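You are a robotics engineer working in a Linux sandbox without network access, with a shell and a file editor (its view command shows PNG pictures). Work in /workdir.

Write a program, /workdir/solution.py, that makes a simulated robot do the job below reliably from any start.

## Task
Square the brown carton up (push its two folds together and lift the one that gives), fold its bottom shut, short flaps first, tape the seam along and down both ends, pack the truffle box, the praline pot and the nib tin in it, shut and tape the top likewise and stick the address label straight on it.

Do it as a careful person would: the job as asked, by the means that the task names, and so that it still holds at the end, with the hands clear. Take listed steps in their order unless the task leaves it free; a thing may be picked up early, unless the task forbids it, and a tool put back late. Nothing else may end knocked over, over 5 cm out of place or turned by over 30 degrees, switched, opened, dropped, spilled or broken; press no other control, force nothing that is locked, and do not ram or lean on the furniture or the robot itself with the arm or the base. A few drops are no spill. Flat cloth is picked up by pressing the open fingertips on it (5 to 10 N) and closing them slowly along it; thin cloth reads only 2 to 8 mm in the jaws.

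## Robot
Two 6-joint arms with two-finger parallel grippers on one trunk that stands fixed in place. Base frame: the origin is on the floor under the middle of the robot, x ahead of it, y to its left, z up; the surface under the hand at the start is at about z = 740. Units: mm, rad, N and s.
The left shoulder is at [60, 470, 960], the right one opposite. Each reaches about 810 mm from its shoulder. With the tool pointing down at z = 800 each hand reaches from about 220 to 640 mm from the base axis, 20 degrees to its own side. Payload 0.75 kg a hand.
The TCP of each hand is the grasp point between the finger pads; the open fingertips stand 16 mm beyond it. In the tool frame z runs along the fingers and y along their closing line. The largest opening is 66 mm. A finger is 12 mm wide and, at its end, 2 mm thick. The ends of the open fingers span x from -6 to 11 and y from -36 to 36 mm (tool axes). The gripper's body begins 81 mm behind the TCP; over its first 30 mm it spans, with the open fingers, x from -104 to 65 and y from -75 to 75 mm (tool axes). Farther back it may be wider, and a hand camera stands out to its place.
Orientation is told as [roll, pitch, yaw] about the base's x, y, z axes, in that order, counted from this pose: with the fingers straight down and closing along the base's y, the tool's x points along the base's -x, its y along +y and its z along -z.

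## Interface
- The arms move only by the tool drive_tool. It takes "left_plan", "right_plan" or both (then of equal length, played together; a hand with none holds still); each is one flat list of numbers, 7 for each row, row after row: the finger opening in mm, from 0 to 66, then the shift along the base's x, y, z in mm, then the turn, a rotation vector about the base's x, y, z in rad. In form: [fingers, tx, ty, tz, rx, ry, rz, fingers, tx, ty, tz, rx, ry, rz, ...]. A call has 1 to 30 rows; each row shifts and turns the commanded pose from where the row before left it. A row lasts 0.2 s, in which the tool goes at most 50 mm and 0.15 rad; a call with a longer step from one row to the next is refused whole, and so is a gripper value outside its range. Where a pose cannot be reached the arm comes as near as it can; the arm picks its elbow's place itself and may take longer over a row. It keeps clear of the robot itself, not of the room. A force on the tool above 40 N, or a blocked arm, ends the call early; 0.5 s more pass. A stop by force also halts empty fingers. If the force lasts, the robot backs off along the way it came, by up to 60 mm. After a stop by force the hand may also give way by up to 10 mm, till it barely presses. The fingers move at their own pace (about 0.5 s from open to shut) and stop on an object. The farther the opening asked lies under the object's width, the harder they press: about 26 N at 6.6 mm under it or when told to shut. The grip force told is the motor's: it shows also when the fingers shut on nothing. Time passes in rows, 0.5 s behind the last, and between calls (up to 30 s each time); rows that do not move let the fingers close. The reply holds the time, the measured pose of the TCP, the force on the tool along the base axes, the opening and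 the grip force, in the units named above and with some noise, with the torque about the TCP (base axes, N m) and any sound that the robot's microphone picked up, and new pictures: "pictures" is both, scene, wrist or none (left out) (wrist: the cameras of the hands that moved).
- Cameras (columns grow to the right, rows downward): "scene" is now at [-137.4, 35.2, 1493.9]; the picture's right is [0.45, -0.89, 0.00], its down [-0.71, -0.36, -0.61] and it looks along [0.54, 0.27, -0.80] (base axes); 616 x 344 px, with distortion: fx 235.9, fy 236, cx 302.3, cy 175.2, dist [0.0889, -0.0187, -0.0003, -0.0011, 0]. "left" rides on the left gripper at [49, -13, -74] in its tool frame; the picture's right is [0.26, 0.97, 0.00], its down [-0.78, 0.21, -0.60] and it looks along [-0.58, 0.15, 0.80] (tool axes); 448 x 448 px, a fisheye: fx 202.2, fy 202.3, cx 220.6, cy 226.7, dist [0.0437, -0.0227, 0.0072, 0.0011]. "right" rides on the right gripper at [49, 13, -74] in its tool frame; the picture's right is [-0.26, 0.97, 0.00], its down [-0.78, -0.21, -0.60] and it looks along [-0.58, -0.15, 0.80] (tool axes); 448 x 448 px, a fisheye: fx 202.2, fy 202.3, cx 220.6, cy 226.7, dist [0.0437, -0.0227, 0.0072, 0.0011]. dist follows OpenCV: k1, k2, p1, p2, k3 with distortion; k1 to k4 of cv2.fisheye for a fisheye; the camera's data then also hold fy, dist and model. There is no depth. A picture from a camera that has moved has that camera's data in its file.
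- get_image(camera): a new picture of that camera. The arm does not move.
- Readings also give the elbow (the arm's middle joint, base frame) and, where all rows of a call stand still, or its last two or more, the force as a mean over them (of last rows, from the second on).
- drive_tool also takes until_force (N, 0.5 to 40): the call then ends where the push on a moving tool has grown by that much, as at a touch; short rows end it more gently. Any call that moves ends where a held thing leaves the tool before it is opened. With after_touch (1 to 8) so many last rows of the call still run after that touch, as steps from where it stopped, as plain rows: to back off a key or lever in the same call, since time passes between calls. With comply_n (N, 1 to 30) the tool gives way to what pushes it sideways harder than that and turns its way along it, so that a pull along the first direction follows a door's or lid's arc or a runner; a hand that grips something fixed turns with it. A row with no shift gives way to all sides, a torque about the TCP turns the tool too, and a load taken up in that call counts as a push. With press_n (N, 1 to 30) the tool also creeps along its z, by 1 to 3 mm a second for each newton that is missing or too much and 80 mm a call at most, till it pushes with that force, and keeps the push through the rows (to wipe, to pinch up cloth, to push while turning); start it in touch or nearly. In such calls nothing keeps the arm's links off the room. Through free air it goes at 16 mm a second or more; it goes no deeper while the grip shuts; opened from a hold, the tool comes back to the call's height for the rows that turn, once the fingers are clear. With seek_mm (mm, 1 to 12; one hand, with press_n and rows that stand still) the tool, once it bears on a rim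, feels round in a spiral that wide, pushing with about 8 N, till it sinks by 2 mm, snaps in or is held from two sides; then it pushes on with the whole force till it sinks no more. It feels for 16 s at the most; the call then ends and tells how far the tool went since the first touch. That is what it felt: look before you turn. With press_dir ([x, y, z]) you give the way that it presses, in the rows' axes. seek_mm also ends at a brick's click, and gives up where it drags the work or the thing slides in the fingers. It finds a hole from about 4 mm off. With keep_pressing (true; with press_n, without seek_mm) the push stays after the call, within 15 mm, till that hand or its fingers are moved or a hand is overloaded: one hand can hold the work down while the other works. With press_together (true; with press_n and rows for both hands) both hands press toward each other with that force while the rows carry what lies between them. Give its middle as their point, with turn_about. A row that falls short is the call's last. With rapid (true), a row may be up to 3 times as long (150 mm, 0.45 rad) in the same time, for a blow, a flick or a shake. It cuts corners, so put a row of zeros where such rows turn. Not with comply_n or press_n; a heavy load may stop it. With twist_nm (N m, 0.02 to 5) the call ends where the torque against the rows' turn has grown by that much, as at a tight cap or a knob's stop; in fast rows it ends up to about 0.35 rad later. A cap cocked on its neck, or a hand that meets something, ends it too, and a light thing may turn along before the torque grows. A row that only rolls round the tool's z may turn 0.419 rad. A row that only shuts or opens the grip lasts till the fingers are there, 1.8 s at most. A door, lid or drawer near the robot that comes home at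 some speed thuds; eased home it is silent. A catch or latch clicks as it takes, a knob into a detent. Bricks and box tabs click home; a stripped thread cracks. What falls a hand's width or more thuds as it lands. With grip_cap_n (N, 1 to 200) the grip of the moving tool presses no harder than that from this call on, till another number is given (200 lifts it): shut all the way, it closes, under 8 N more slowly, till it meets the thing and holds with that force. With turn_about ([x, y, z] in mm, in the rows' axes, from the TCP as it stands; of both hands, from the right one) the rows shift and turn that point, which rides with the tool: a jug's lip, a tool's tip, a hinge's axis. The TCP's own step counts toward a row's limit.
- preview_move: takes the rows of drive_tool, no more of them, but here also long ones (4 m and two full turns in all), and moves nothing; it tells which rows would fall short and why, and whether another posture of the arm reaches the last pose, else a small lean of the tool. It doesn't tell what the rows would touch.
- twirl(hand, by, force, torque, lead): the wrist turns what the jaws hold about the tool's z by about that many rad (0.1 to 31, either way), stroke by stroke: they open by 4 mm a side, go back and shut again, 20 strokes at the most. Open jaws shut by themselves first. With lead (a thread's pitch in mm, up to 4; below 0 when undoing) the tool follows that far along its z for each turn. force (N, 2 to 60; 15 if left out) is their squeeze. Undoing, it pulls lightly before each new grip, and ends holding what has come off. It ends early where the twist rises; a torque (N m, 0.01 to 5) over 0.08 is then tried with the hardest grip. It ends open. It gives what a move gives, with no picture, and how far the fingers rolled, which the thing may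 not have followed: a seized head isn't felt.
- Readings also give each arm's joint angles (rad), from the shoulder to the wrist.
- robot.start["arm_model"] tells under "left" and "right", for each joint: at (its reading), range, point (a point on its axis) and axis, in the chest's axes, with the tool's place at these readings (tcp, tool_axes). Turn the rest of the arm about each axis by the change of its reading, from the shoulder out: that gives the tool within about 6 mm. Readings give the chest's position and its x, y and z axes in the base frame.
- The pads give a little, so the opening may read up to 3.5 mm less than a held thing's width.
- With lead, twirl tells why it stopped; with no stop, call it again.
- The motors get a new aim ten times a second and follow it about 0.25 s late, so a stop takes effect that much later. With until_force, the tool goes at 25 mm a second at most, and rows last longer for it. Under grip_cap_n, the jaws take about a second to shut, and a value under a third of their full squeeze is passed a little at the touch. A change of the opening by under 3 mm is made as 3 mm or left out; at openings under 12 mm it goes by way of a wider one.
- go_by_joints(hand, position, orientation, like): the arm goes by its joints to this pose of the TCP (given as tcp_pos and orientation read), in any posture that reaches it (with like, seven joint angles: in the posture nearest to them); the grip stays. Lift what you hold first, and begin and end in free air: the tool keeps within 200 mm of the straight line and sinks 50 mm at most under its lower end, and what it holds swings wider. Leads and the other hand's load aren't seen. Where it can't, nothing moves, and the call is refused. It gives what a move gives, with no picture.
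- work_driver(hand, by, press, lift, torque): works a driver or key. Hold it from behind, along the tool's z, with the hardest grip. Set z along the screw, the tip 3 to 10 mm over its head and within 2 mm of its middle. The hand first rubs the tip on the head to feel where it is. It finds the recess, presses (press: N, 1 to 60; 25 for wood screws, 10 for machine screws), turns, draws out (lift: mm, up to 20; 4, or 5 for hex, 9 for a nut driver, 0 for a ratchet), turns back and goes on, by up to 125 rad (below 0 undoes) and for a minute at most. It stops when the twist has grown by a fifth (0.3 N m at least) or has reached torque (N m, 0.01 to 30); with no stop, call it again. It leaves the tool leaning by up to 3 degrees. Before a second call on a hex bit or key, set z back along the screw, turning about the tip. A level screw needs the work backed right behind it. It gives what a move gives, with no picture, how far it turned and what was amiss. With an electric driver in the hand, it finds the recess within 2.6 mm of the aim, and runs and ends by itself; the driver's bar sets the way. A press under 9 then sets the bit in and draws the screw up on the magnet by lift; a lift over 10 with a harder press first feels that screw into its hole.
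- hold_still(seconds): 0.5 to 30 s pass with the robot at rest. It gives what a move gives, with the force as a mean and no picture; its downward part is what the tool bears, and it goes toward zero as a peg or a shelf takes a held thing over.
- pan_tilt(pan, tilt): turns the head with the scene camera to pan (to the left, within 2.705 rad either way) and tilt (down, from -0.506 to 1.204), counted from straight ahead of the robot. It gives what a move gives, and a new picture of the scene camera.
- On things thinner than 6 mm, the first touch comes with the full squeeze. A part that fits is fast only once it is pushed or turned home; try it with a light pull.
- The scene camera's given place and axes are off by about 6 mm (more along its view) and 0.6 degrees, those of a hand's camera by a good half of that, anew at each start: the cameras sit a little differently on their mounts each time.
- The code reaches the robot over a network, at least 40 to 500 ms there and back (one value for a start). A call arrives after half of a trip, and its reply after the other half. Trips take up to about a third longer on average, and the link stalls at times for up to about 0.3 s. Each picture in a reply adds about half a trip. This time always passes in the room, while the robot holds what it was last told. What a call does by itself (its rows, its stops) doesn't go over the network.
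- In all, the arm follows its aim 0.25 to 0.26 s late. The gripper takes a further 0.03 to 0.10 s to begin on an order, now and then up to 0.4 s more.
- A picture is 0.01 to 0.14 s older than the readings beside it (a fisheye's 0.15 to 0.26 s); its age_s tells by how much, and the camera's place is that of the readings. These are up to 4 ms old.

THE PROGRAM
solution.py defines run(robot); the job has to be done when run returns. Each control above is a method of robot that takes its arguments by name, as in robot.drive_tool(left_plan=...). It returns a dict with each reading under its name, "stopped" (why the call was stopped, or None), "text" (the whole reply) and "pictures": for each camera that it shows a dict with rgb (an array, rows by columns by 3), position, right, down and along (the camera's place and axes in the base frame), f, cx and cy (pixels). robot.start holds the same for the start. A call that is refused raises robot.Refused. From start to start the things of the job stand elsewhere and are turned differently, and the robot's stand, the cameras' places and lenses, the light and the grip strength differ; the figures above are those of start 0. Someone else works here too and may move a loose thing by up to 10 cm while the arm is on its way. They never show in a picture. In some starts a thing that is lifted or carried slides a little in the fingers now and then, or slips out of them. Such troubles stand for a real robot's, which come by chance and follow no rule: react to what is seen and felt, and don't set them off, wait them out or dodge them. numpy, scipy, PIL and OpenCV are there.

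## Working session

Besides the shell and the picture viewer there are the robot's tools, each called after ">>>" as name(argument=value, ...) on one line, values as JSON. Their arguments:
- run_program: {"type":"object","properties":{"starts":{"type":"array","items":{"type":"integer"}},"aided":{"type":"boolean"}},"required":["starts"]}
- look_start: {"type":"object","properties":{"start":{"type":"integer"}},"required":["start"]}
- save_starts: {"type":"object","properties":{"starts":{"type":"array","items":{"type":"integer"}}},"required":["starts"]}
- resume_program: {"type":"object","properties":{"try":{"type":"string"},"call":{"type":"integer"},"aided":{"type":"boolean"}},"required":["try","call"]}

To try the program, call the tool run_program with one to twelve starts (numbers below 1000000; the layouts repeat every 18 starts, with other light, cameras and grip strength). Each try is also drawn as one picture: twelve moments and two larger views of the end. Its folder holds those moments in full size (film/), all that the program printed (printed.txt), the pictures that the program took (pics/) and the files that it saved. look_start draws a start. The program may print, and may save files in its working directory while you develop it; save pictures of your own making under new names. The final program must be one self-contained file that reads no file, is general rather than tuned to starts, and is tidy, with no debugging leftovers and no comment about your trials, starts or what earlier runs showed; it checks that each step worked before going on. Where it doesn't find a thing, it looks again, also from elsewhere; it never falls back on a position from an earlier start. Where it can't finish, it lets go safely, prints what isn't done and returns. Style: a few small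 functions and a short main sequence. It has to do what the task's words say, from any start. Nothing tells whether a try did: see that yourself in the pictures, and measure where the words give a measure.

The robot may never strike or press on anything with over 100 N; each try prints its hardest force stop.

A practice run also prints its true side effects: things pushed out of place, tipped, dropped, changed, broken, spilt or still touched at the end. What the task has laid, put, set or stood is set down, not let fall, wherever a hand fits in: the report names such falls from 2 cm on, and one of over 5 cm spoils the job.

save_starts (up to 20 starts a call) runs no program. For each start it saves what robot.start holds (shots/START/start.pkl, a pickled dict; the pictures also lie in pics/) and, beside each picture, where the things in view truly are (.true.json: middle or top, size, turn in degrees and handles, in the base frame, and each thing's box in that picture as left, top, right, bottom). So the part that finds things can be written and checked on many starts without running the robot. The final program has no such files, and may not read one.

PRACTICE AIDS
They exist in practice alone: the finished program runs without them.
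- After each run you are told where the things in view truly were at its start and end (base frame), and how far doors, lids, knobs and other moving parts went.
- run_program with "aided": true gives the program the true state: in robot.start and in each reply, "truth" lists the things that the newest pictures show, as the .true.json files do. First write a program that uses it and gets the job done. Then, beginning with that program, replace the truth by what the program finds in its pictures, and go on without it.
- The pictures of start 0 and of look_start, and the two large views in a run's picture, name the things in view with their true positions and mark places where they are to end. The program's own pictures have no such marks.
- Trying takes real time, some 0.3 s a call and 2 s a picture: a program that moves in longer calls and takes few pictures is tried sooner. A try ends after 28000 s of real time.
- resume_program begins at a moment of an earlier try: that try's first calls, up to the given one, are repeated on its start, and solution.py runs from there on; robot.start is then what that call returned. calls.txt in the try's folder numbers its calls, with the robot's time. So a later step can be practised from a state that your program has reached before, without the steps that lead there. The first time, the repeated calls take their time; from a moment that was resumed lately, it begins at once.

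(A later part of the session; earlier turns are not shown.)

```bash
cd /workdir && ls -la fin dev | head -120 && cat fin/1_kin.py
```

```text
dev:
total 1580
drwxr-xr-x 2 agent agent    4096 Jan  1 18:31 .
drwxr-xr-x 8 agent agent    4096 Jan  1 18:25 ..
-rw-r--r-- 1 agent agent    1768 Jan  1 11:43 box1.py
-rw-r--r-- 1 agent agent     643 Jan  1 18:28 cal_start0.pkl
-rw-r--r-- 1 agent agent     643 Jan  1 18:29 cal_start4.pkl
-rw-r--r-- 1 agent agent     643 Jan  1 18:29 cal_start5.pkl
-rw-r--r-- 1 agent agent 1299300 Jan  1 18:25 caldata.pkl
-rw-r--r-- 1 agent agent    1798 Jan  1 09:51 cam.py
-rw-r--r-- 1 agent agent    1293 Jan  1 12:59 dry.py
-rw-r--r-- 1 agent agent    1270 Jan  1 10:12 e1.py
-rw-r--r-- 1 agent agent    2089 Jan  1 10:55 e10.py
-rw-r--r-- 1 agent agent     462 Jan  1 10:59 e11.py
-rw-r--r-- 1 agent agent     570 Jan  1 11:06 e12.py
-rw-r--r-- 1 agent agent     667 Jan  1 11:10 e13.py
-rw-r--r-- 1 agent agent     703 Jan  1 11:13 e14.py
-rw-r--r-- 1 agent agent     849 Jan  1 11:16 e15.py
-rw-r--r-- 1 agent agent     161 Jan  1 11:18 e16.py
-rw-r--r-- 1 agent agent     895 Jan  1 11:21 e17.py
-rw-r--r-- 1 agent agent    1109 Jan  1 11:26 e18.py
-rw-r--r-- 1 agent agent     702 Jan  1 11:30 e19.py
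-rw-r--r-- 1 agent agent    2140 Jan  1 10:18 e2.py
-rw-r--r-- 1 agent agent    1189 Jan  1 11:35 e20.py
-rw-r--r-- 1 agent agent     160 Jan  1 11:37 e21.py
-rw-r--r-- 1 agent agent     242 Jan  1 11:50 e22.py
-rw-r--r-- 1 agent agent      70 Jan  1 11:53 e23.py
-rw-r--r-- 1 agent agent    2096 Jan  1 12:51 e24.py
-rw-r--r-- 1 agent agent    1649 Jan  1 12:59 e25.py
-rw-r--r-- 1 agent agent    1898 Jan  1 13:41 e26.py
-rw-r--r-- 1 agent agent      43 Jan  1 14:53 e27.py
-rw-r--r-- 1 agent agent    1280 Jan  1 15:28 e28.py
-rw-r--r-- 1 agent agent     477 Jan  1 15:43 e29.py
-rw-r--r-- 1 agent agent    1993 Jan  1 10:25 e3.py
-rw-r--r-- 1 agent agent      78 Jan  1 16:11 e30.py
-rw-r--r-- 1 agent agent      81 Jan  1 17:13 e31.py
-rw-r--r-- 1 agent agent     359 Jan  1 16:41 e32.py
-rw-r--r-- 1 agent agent     293 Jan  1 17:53 e33.py
-rw-r--r-- 1 agent agent      59 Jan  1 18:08 e34.py
-rw-r--r-- 1 agent agent    1650 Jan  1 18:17 e35.py
-rw-r--r-- 1 agent agent    1917 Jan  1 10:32 e4.py
-rw-r--r-- 1 agent agent     606 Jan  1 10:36 e5.py
-rw-r--r-- 1 agent agent    1345 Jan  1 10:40 e6.py
-rw-r--r-- 1 agent agent    2491 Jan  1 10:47 e7.py
-rw-r--r-- 1 agent agent     322 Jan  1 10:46 e8.py
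-rw-r--r-- 1 agent agent    2670 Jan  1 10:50 e9.py
-rw-r--r-- 1 agent agent    1799 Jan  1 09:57 fit0.py
-rw-r--r-- 1 agent agent    2013 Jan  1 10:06 fit1.py
-rw-r--r-- 1 agent agent    1869 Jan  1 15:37 flip1.py
-rw-r--r-- 1 agent agent    2287 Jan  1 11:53 fold1.py
-rw-r--r-- 1 agent agent    1861 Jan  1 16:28 gun1.py
-rw-r--r-- 1 agent agent    1840 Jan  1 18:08 label1.py
-rw-r--r-- 1 agent agent    4520 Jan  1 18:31 layouts.pkl
-rw-r--r-- 1 agent agent    1611 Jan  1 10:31 layouts.py
-rwxr-xr-x 1 agent agent     245 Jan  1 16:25 lb.sh
-rwxr-xr-x 1 agent agent     160 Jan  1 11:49 lg.sh
-rw-r--r-- 1 agent agent    3944 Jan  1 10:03 lib0.py
-rw-r--r-- 1 agent agent   10634 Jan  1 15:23 lib1.py
-rwxr-xr-x 1 agent agent     205 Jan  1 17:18 lt.sh
-rwxr-xr-x 1 agent agent      62 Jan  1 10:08 mk.sh
-rw-r--r-- 1 agent agent     628 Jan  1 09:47 mont.py
-rw-r--r-- 1 agent agent    1907 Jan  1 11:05 open1.py
-rw-r--r-- 1 agent agent    3588 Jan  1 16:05 pack1.py
-rw-r--r-- 1 agent agent     755 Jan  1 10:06 plot.py
-rw-r--r-- 1 agent agent    3798 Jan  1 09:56 pnp0.py
-rw-r--r-- 1 agent agent    1930 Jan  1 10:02 servo0.py
-rw-r--r-- 1 agent agent    1479 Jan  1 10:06 servo1.py
-rw-r--r-- 1 agent agent    1254 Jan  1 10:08 show.py
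-rw-r--r-- 1 agent agent    1069 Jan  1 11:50 stand1.py
-rw-r--r-- 1 agent agent    1867 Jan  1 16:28 tape1.py
-rw-r--r-- 1 agent agent    2876 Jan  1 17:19 tape2.py
-rw-r--r-- 1 agent agent    2895 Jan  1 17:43 tape3.py
-rw-r--r-- 1 agent agent    1158 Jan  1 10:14 tc.py
-rw-r--r-- 1 agent agent    2790 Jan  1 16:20 top1.py
-rw-r--r-- 1 agent agent    1847 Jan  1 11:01 tumble1.py
-rw-r--r-- 1 agent agent    2048 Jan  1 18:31 v.py
-rw-r--r-- 1 agent agent     550 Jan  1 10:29 zl.py

fin:
total 32
drwxr-xr-x 2 agent agent 4096 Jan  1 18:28 .
drwxr-xr-x 8 agent agent 4096 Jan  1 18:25 ..
-rw-r--r-- 1 agent agent 5295 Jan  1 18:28 1_kin.py
-rw-r--r-- 1 agent agent 4773 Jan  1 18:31 2_shapes.py
-rw-r--r-- 1 agent agent 7816 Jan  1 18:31 3_vision.py
"""Sets up, packs, tapes and labels a shipping carton with two arms. Units: mm, N; angles as noted."""
import cv2
import numpy as np
from scipy.ndimage import map_coordinates
from scipy.spatial.transform import Rotation

X, Y, Z = np.eye(3)
FLAT = X + Y
TABLE = 740.0
HANDS = {"left": -1, "right": 1}
rad, norm = np.radians, np.linalg.norm


class Trouble(Exception):
    """A step did not come out as it should."""


def require(condition, complaint):
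    if not condition:
        raise Trouble(complaint)


# ---------------------------------------------------------------- geometry

def vec(*values):
    return np.array(values, float)


def unit(v):
    return v / norm(v, axis=-1, keepdims=True)


def grid(*axes):
    return np.stack(np.meshgrid(*axes, indexing="ij"), -1).reshape(-1, len(axes)).astype(float)


def turn(rotvec):
    return cv2.Rodrigues(np.array(rotvec, float))[0]


def rotvec(R):
    return Rotation.from_matrix(R).as_rotvec()


def wrap(angle, period=2 * np.pi):
    return (angle + period / 2) % period - period / 2


def level(azimuth):
    return vec(np.cos(rad(azimuth)), np.sin(rad(azimuth)), 0)


def heading(v):
    return np.degrees(np.arctan2(v[1], v[0]))


def yawed(azimuth):
    return turn(Z * rad(azimuth))


def frame(z, y):
    return np.c_[np.cross(y, z), y, z]


DOWN = frame(-Z, Y)


def lean(azimuth, tilt, roll=0):
    """Fingers down, tipped towards an azimuth (degrees); at roll 0 they close along a level line."""
    return yawed(azimuth) @ turn(-Y * rad(tilt)) @ DOWN @ yawed(roll)


# ---------------------------------------------------------------- arm model

UPPER, BEND, FORE, HAND = 305.9, 0.1961, 300.0, 200.0
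LOWEST = vec(-3.054, -1.815, 0.25, -3.054, -1.832, -3.054)
HIGHEST = vec(3.054, 1.2217, 2.9, 3.054, 2.199, 3.054)


def shoulder(hand):
    return vec(60, -470 * HANDS[hand], 960)


def chain(hand, q):
    """Points on the six joint axes and the TCP, the axes, and the tool's orientation."""
    side = HANDS[hand]
    waist = turn(Z * side * q[0])
    forearm = waist @ turn(Y * (q[1] + q[2]))
    rolled = forearm @ turn(Z * side * q[3])
    R = rolled @ turn(Y * q[4]) @ turn(Z * side * q[5])
    base = shoulder(hand)
    elbow = base + waist @ turn(Y * (q[1] + BEND))[:, 2] * UPPER
    wrist = elbow + forearm[:, 2] * FORE
    axes = [Z * side, waist[:, 1], waist[:, 1], forearm[:, 2] * side, rolled[:, 1], R[:, 2] * side]
    return np.array([base, base, elbow, elbow, wrist, wrist, wrist + R[:, 2] * HAND]), np.array(axes), R


def forward(hand, q):
    points, _, R = chain(hand, q)
    return points[-1], R


def inverse(hand, p, R, near=None):
    """Joint angles for a pose: the wrist posture nearest to `near`, else the one bent forwards."""
    side, reach = HANDS[hand], p - R[:, 2] * HAND - shoulder(hand)
    waist, d = np.arctan2(reach[1], reach[0]), np.clip(norm(reach), 20, UPPER + FORE - 0.01)
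    lift = np.arccos(reach[2] / norm(reach)) - np.arccos((UPPER ** 2 + d * d - FORE ** 2) / (2 * UPPER * d)) - BEND
    elbow = np.pi - np.arccos((UPPER ** 2 + FORE ** 2 - d * d) / (2 * UPPER * FORE)) + BEND
    M = (turn(Z * waist) @ turn(Y * (lift + elbow))).T @ R
    q = vec(side * waist, lift, elbow, side * np.arctan2(M[1, 2], M[0, 2]), np.arccos(np.clip(M[2, 2], -1, 1)),
            side * np.arctan2(M[2, 1], -M[2, 0]))
    if near is None:
        return q
    flipped = q * vec(1, 1, 1, 1, -1, 1) + vec(0, 0, 0, np.pi, 0, np.pi)
    return min((near + wrap(option - near) for option in (q, flipped)), key=lambda option: abs(option - near).sum())


def margin(q):
    return np.minimum(q - LOWEST, HIGHEST - q).min()


def torques(hand, q, force, point):
    """Joint torques (N m) of a force at a point given in the tool's axes."""
    points, axes, R = chain(hand, q)
    return (np.cross(axes, points[-1] + R @ point - points[:-1]) @ force) / 1000


def sag(q):
    """How far each joint's reading comes to rest from its command under the arm's own weight."""
    upper, fore = np.sin(q[1] + BEND), np.sin(q[1] + q[2])
    hand = np.sin(q[4]) * np.cos(q[3]) * np.cos(q[1] + q[2]) + np.cos(q[4]) * fore
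    return vec(0, upper + 17.5 * fore + 1.2 * hand, 10.2 * fore + 10 * hand, -9 * np.sin(q[4]) * np.sin(q[3]) * fore, 0, 0) / 1000


# A calibration holds the camera's turn and shift on its mount, the joints' offsets, and the shoulder's shift and tilt.
CAMERA_SPREAD = vec(*[0.008] * 3, *[4] * 3, *[0] * 11)
ARM_SPREAD = vec(*[0.005] * 3, *[2.5] * 3, 0.02, 0.01, 0.01, 0.05, 0.05, 0.05, 5, 5, 3, 0.005, 0.005)


def true_pose(hand, q, calibration):
    (p, R), tilt = forward(hand, q + calibration[6:12]), turn([*calibration[15:], 0])
    return shoulder(hand) + calibration[12:15] + tilt @ (p - shoulder(hand)), tilt @ R


def joints_for(hand, p, R, calibration, near=None):
    tilt, offsets = turn([*calibration[15:], 0]), calibration[6:12]
    p = shoulder(hand) + (p - shoulder(hand) - calibration[12:15]) @ tilt
    return inverse(hand, p, tilt.T @ R, None if near is None else near + offsets) - offsets


def tool_pose(reply, hand):
    return vec(*reply[hand + "_tcp_pos"]), Rotation.from_euler("xyz", reply[hand + "_orientation"]).as_matrix() @ DOWN


def joint_reading(reply, hand):
    return inverse(hand, *tool_pose(reply, hand), np.delete(vec(*reply[hand + "_joint angles"]), 2))
```

```bash
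cd /workdir && cat fin/2_shapes.py fin/3_vision.py dev/v.py
```

```text
# ---------------------------------------------------------------- the things, as sets of convex solids

CORNERS = grid((-1, 1), (-1, 1), (-1, 1))
WALLS = ("left", "right", "front", "back")
BOTTOM, TOP = -1, 1


def block(middle, *halves):
    return middle + CORNERS @ np.array(halves, float)


def ring(middle, radius):
    return middle + np.array([level(azimuth) for azimuth in range(0, 360, 15)]) * radius


def drum(middle, radius, half_height):
    return np.vstack([ring(middle + Z * z, radius) for z in (-half_height, half_height)])


class Thing:
    """A rigid thing on the table, at `place` (x, y, yaw). It is found by its patches of colour, then by its outline."""

    def __init__(self, name, colour, parts, patches, yaws, size):
        self.name, self.colour, self.parts, self.yaws, self.size = name, colour, parts, yaws, vec(*size)
        self.patches, self.place = lambda: patches, np.zeros(3)

    def at(self, points):
        return points @ yawed(self.place[2]).T + vec(*self.place[:2], TABLE)

    def solids(self):
        return [self.at(part) for part in self.parts]


def truffle_box():
    return Thing("truffle box", "red", [block(Z * 17, X * 65, Y * 22.5, Z * 17)],
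                 {"red": grid(range(-60, 61, 15), (-18, 0, 18), (10, 34))}, range(-90, 90, 15), (65, 22.5, 34))


def praline_pot():
    return Thing("praline pot", "amber", [drum(Z * 33.5, 27, 33.5)],
                 {"gold": ring(Z * 67, 17), "amber": ring(Z * 25, 17)}, [0], (27, 27, 67))


def nib_tin():
    return Thing("nib tin", None, [drum(Z * 36, 28, 36)],
                 {"teal": np.vstack([ring(Z * z, 27)[8:17] for z in (6, 30, 54)])}, [0], (28, 28, 72))


def address_label():
    border = np.vstack([grid(range(-20, 81, 20), (-49, 49), [75]), grid([72], range(-40, 41, 20), [75])])
    return Thing("address label", "white", [block(Z * 75, X * 57, Y * 38, Z * 0.2)],
                 {"white": grid(range(-45, 46, 15), (-31, 31), [75]), "dark": border}, range(-60, 61, 10), (88, 62, 76))


GUN_AXIS, GUN_ROLL, GUN_ROLLER = 29.0, vec(35, 7.5, 0), vec(141.5, -51, 0)
GUN_HANDLE = block(vec(-90, -17, 0), X * 63.5, Y * 11, Z * 16)


def tape_gun():
    return Thing("tape gun", "amber", [drum(GUN_ROLL + Z * GUN_AXIS, 55, 24), GUN_HANDLE + Z * GUN_AXIS],
                 {"red": np.vstack([grid(range(-145, -30, 10), [-17], [40]), ring(GUN_ROLL + Z * 56, 22)[::2]]),
                  "orange": ring(GUN_ROLL + Z * 53, 47)}, range(-60, 61, 6), (150, 62, 58))


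class Carton:
    """Own axes: towards the left wall, the back wall and the top. `place` is x, y, yaw and the corners' angle."""
    name, colour = "carton", "card"

    def __init__(self):
        self.place, self.up = vec(0, 0, 0, 2), None
        self.flaps = {(wall, end): np.zeros(1) for wall in WALLS for end in (BOTTOM, TOP)}

    @property
    def pose(self):
        x, y, yaw, corner = self.place
        along = level(yaw)
        if self.up is None:
            return vec(x, y, TABLE + 4 + 75 * np.sin(rad(corner))), np.c_[along, Z, np.cross(along, Z)]
        height = 50 if self.flaps["front", -self.up] > 45 else 124
        return vec(x, y, TABLE + height), np.c_[along, np.cross(Z * self.up, along), Z * self.up]

    def wall(self, name):
        """Middle, outward normal, direction of the flaps' creases and half length."""
        p, R = self.pose
        across = R @ level(180 - self.place[3])
        sign = 1 if name in ("left", "back") else -1
        if name in ("left", "right"):
            out = np.cross(across, R[:, 2]) * sign
            return p + R[:, 0] * 110 * sign + out * 2, out, across, 75
        return p + (across * 75 + R[:, 1] * 2) * sign, R[:, 1] * sign, R[:, 0], 110

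    def flap(self, name, end, angle):
        """A flap's pivot, and its direction and outward normal when it is folded by `angle` degrees."""
        middle, out, _, half = self.wall(name)
        axis, cos, sin = self.pose[1][:, 2] * end, np.cos(rad(angle)), np.sin(rad(angle))
        return middle + axis * (48 if half > 100 else 44), axis * cos - out * sin, axis * sin + out * cos

    def solids(self):
        solids = []
        for name in WALLS:
            middle, out, crease, half = self.wall(name)
            solids.append(block(middle, crease * (half + 1), out * 1.5, np.cross(out, crease) * 47.5))
            for end in (BOTTOM, TOP):
                pivot, span, normal = self.flap(name, end, self.flaps[name, end][0])
                solids.append(block(pivot + span * 38, crease * (half - 2.4), span * 38, normal * 1.5))
        return solids

    def patches(self):
        points = np.vstack([solid[[0, 3, 4, 7]] * 0.9 + solid.mean(0) * 0.1 for solid in self.solids()])
        return {"card": (points - vec(*self.place[:2], TABLE)) @ yawed(self.place[2])}


# ---------------------------------------------------------------- vision

class View:
    """A picture whose camera is placed by the current calibration."""

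    def __init__(self, name, picture, reply, calibration):
        self.name, self.picture, self.calibration, self.maps = name, picture, calibration, {}
        self.mount = vec(*picture["position"]), np.c_[picture["right"], picture["down"], picture["along"]]
        if name != "scene":
            p, R = tool_pose(reply, name)
            self.q, self.mount = joint_reading(reply, name), ((self.mount[0] - p) @ R, R.T @ self.mount[1])
        self.rgb = cv2.GaussianBlur(picture["rgb"].astype(np.float32) + 2, (0, 0), 0.6)
        self.rgb /= self.table_colour()

    @property
    def pose(self):
        p, R = self.mount[0] + self.mount[1] @ self.calibration[3:6], self.mount[1] @ turn(self.calibration[:3])
        if self.name == "scene":
            return p, R
        tcp, tool = true_pose(self.name, self.q, self.calibration)
        return tcp + tool @ p, tool @ R

    def project(self, points):
        c, (p, R) = self.picture, self.pose
        local, k = (points - p) @ R, c["dist"]
        r = norm(local[..., :2], axis=-1, keepdims=True) + 1e-9
        angle = np.arctan2(r, local[..., 2:])
        if c["model"] == "fisheye":
            t = np.minimum(angle, 1.7)
            xy = local[..., :2] / r * t * np.polyval([*k[::-1], 1], t * t)
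        else:
            t = np.tan(np.minimum(angle, 1.1))
            xy = local[..., :2] / r * t
            xy = xy * (np.polyval([k[4], k[1], k[0], 1], t * t) + 2 * xy @ [[k[3]], [k[2]]]) + t * t * [k[3], k[2]]
        return xy * [c["f"], c["fy"]] + [c["cx"], c["cy"]]

    def table_colour(self):
        rgb = sample(self.rgb, self.project(grid(range(280, 760, 12), range(-600, 420, 12), [TABLE])))
        rgb = rgb[(rgb.min(1) > 60) & (rgb.min(1) > 0.72 * rgb.max(1))]
        return np.median(rgb, 0) if len(rgb) > 30 else vec(140, 145, 148)

    def likeness(self, colour):
        """How much each pixel looks like a material, from 0 to 1."""
        if colour not in self.maps:
            red, green, blue = np.moveaxis(self.rgb, -1, 0)
            warm, ruddy, lit = np.log(red / blue), np.log(red / green), (green - 0.2) / 0.1
            tests = {"card": [(warm - 0.24) / 0.48, (0.7 - ruddy) / 0.3, lit], "red": [(ruddy - 0.5) / 0.9, (red - 0.3) / 0.2],
                     "amber": [(warm - 0.5) / 0.9, (red - 0.4) / 0.2], "gold": [(warm - 0.62) / 0.2, (0.36 - ruddy) / 0.1, lit],
                     "orange": [(warm - 0.7) / 0.2, (0.7 - ruddy) / 0.2, (ruddy - 0.27) / 0.1], "hub": [(ruddy - 0.7) / 0.5],
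                     "teal": [(-ruddy - 0.14) / 0.15, (green / blue - 0.85) / 0.1, lit], "dark": [(0.6 - green) / 0.3],
                     "white": [(green - 0.9) / 1.0, (0.3 - warm) / 0.2]}[colour]
            self.maps[colour] = np.clip(0.5 + np.min(tests, 0), 0, 1)
        return self.maps[colour]


def sample(image, pixels):
    flat = pixels.reshape(-1, 2)[:, ::-1].T
    layers = [map_coordinates(layer, flat, order=1, cval=1e-3) for layer in np.moveaxis(np.atleast_3d(image), -1, 0)]
    return np.stack(layers, -1).reshape(pixels.shape[:-1] + image.shape[2:])


def outline(view, solids):
    """Points on the solids' common outline, as (corner, corner, share) rows, and their outward normals in the picture."""
    eye, corners, first = view.pose[0], np.vstack(solids), 0
    cover, marks = np.zeros(np.multiply(view.rgb.shape[:2], 2), np.uint8), []
    for solid in solids:
        look = unit(solid.mean(0) - eye)
        side = unit(np.cross(look, vec(0.6, 0.8, 0.01)))
        local = (solid - eye) @ frame(look, side)
        ring = first + cv2.convexHull(np.float32(local[:, :2] / np.maximum(local[:, 2:], 1)), returnPoints=False)[:, 0]
        rim = np.array([(a, b, share) for a, b in zip(ring, np.roll(ring, -1))
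                        for count in [1 + int(norm(corners[a] - corners[b]) / 7)] for share in np.arange(count + 1) / (count + 1)])
        cv2.fillPoly(cover, [np.int32(view.project(between(corners, rim)) * 32)], 1, shift=4)
        marks.append(rim[rim[:, 2] > 0])
        first += len(solid)
    marks = np.vstack(marks)
    pixels = view.project(between(corners, marks))
    along = unit(view.project(between(corners, marks + [0, 0, 0.01])) - pixels + 1e-9)
    normals = along[:, ::-1] * [1, -1]
    free = sample(cover, (pixels + normals * 1.2) * 2) + sample(cover, (pixels + normals * 4) * 2) == 0
    return marks[free], normals[free]


def between(corners, marks):
    share = marks[:, 2:]
    return corners[marks[:, 0].astype(int)] * (1 - share) + corners[marks[:, 1].astype(int)] * share


def match(view, thing, reach):
    """Pairs outline points with the nearest edge of the thing's colour (if it has none, with the sharpest edge)."""
    solids = thing.solids()
    marks, normals = outline(view, solids)
    pixels, steps = view.project(between(np.vstack(solids), marks)), np.arange(-reach - 3, reach + 3.1, 0.5)
    probes = pixels[:, None] + normals[:, None] * steps[:, None]
    rgb = sample(view.rgb, probes)
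    clear = np.minimum(rgb[:, 13:, 1], rgb[:, :-13].max(2)) > (0.45 if thing.colour not in ("white", "hub") else 0.05)
    if thing.colour:
        like = sample(view.likeness(thing.colour), probes)
        inner, outer = like[:, 6:-7], like[:, 7:-6]
        edge = clear & (inner >= 0.5) & (outer < 0.5) & (like[:, 3:-10] > 0.6) & (like[:, 10:-3] < 0.4)
        offsets = steps[6:-7] + 0.5 * (inner - 0.5) / np.maximum(inner - outer, 1e-6)
        merit = np.where(edge, 99 - abs(offsets), 0)
    else:
        jump = abs(np.log(rgb[:, 4:-9] / rgb[:, 9:-4])).max(2)
        merit, offsets = np.where(clear & (jump > 0.05), jump, 0), steps[6:-7] + 0.25 + 0 * jump
    best = np.arange(len(marks)), merit.argmax(1)
    found = merit[best] > 0
    return marks[found], (pixels + normals * offsets[best][:, None])[found], normals[found]


def search(view, thing, xs, ys, yaws):
    """Puts the thing where its patches of colour fit best, and returns how well they do."""
    spots, best = grid(xs, ys, [TABLE]), 0
    patches = thing.patches()
    for yaw in yaws:
        score = np.mean([sample(view.likeness(colour), view.project(spots[:, None] + points @ yawed(yaw).T)).mean(1)
                         for colour, points in patches.items()], 0)
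        if score.max() > best:
            best, thing.place[:3] = score.max(), (*spots[score.argmax(), :2], yaw)
    return best


def adjust(views, thing, unknowns, reaches):
    """Fits (array, prior value, prior spread) unknowns in place so that the outline meets the pictures' edges."""
    slots = [(array, i, prior[i], spread[i]) for array, prior, spread in unknowns for i in np.flatnonzero(spread)]

    def misfit():
        corners = np.vstack(thing.solids())
        return np.concatenate([((view.project(between(corners, marks)) - pixels) * normals).sum(1)
                               for view, (marks, pixels, normals) in zip(views, matches)])

    for reach in reaches:
        matches = [match(view, thing, reach) for view in views]
        errors, slopes = misfit(), []
        for array, i, _, spread in slots:
            array[i] += spread / 1000
            slopes.append((misfit() - errors) * 1000)
            array[i] -= spread / 1000
        slopes, drift = np.array(slopes), vec(*[(array[i] - prior) / spread for array, i, prior, spread in slots])
        step = 0 * drift
        for _ in range(5):
            weighted = slopes * (1 / reach / (1 + ((errors + step @ slopes) / (reach / 4)) ** 2))
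            step = -np.linalg.solve(weighted @ slopes.T + np.eye(len(slots)), weighted @ errors + drift)
        for (array, i, _, spread), change in zip(slots, step):
            array[i] += change * spread
    return misfit()


# offline access to the final modules
import glob,pickle,sys,os,time
for f in sorted(glob.glob('/workdir/fin/[0-9]*.py')): exec(compile(open(f).read(),f,'exec'))
np.set_printoptions(precision=2,suppress=True,linewidth=180)
def load(run): return pickle.load(open(sorted(glob.glob('/workdir/runs/'+run+'*'))[-1]+'/log.pkl','rb'))
def truths(L):
    T={}
    for r in L:
        for t in r.get('truth') or []: T[t['name']]=t
    return T
def newcal(): return {n:np.zeros(17) for n in('left','right','scene')}
def draw(view,thing,reach=3,k=2):
    im=cv2.resize(view.picture['rgb'][:,:,::-1],None,fx=k,fy=k,interpolation=cv2.INTER_CUBIC);S=thing.solids();m,n=outline(view,S)
    for u in view.project(between(np.vstack(S),m)): cv2.circle(im,tuple(np.int32((u+.5)*k)),1,(255,0,0),-1)
    for u in match(view,thing,reach)[1]: cv2.circle(im,tuple(np.int32((u+.5)*k)),1,(0,255,0),-1)
    return im
def mont(ims,n=3,S=440,f='/tmp/m.png'):
    ims=[cv2.resize(i,(S,int(S*ims[0].shape[0]/ims[0].shape[1])),interpolation=cv2.INTER_AREA) for i in ims]
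    while len(ims)%n: ims.append(ims[0]*0)
    cv2.imwrite(f,np.vstack([np.hstack(ims[i:i+n]) for i in range(0,len(ims),n)]))

def flatview(run):
    L=load(run);T=truths(L);t=T['brown carton left wall'];b=T['brown carton back wall']
    yaw=np.mean([heading(vec(*T['brown carton %s top flap'%n]['handles'][0])-T['brown carton %s bottom flap'%n]['pivot'])+90 for n in('left','back','front')])
    c=(vec(*t['centre'])+b['centre'])/2-level(yaw)*17.5
    C=Carton();C.place[:3]=c[0],c[1],yaw;cal=newcal()
    V=[View(n,p,r['of'],cal[n]) for r in L if 'of' in r for n,p in r['pictures'].items()]
    S=[View('scene',r['pictures']['scene'],r,cal['scene']) for r in L[1:] if 'scene' in (r.get('pictures') or {})]
    return C,cal,V,S
def shot(s):
    import json
    r=pickle.load(open('/workdir/shots/%d/start.pkl'%s,'rb'));T={}
    for f in glob.glob('/workdir/shots/%d/pics/*.true.json'%s):
        d=json.load(open(f))
        for t in (d if isinstance(d,list) else d['things']): T[t['name']]=t
    return r,T
```

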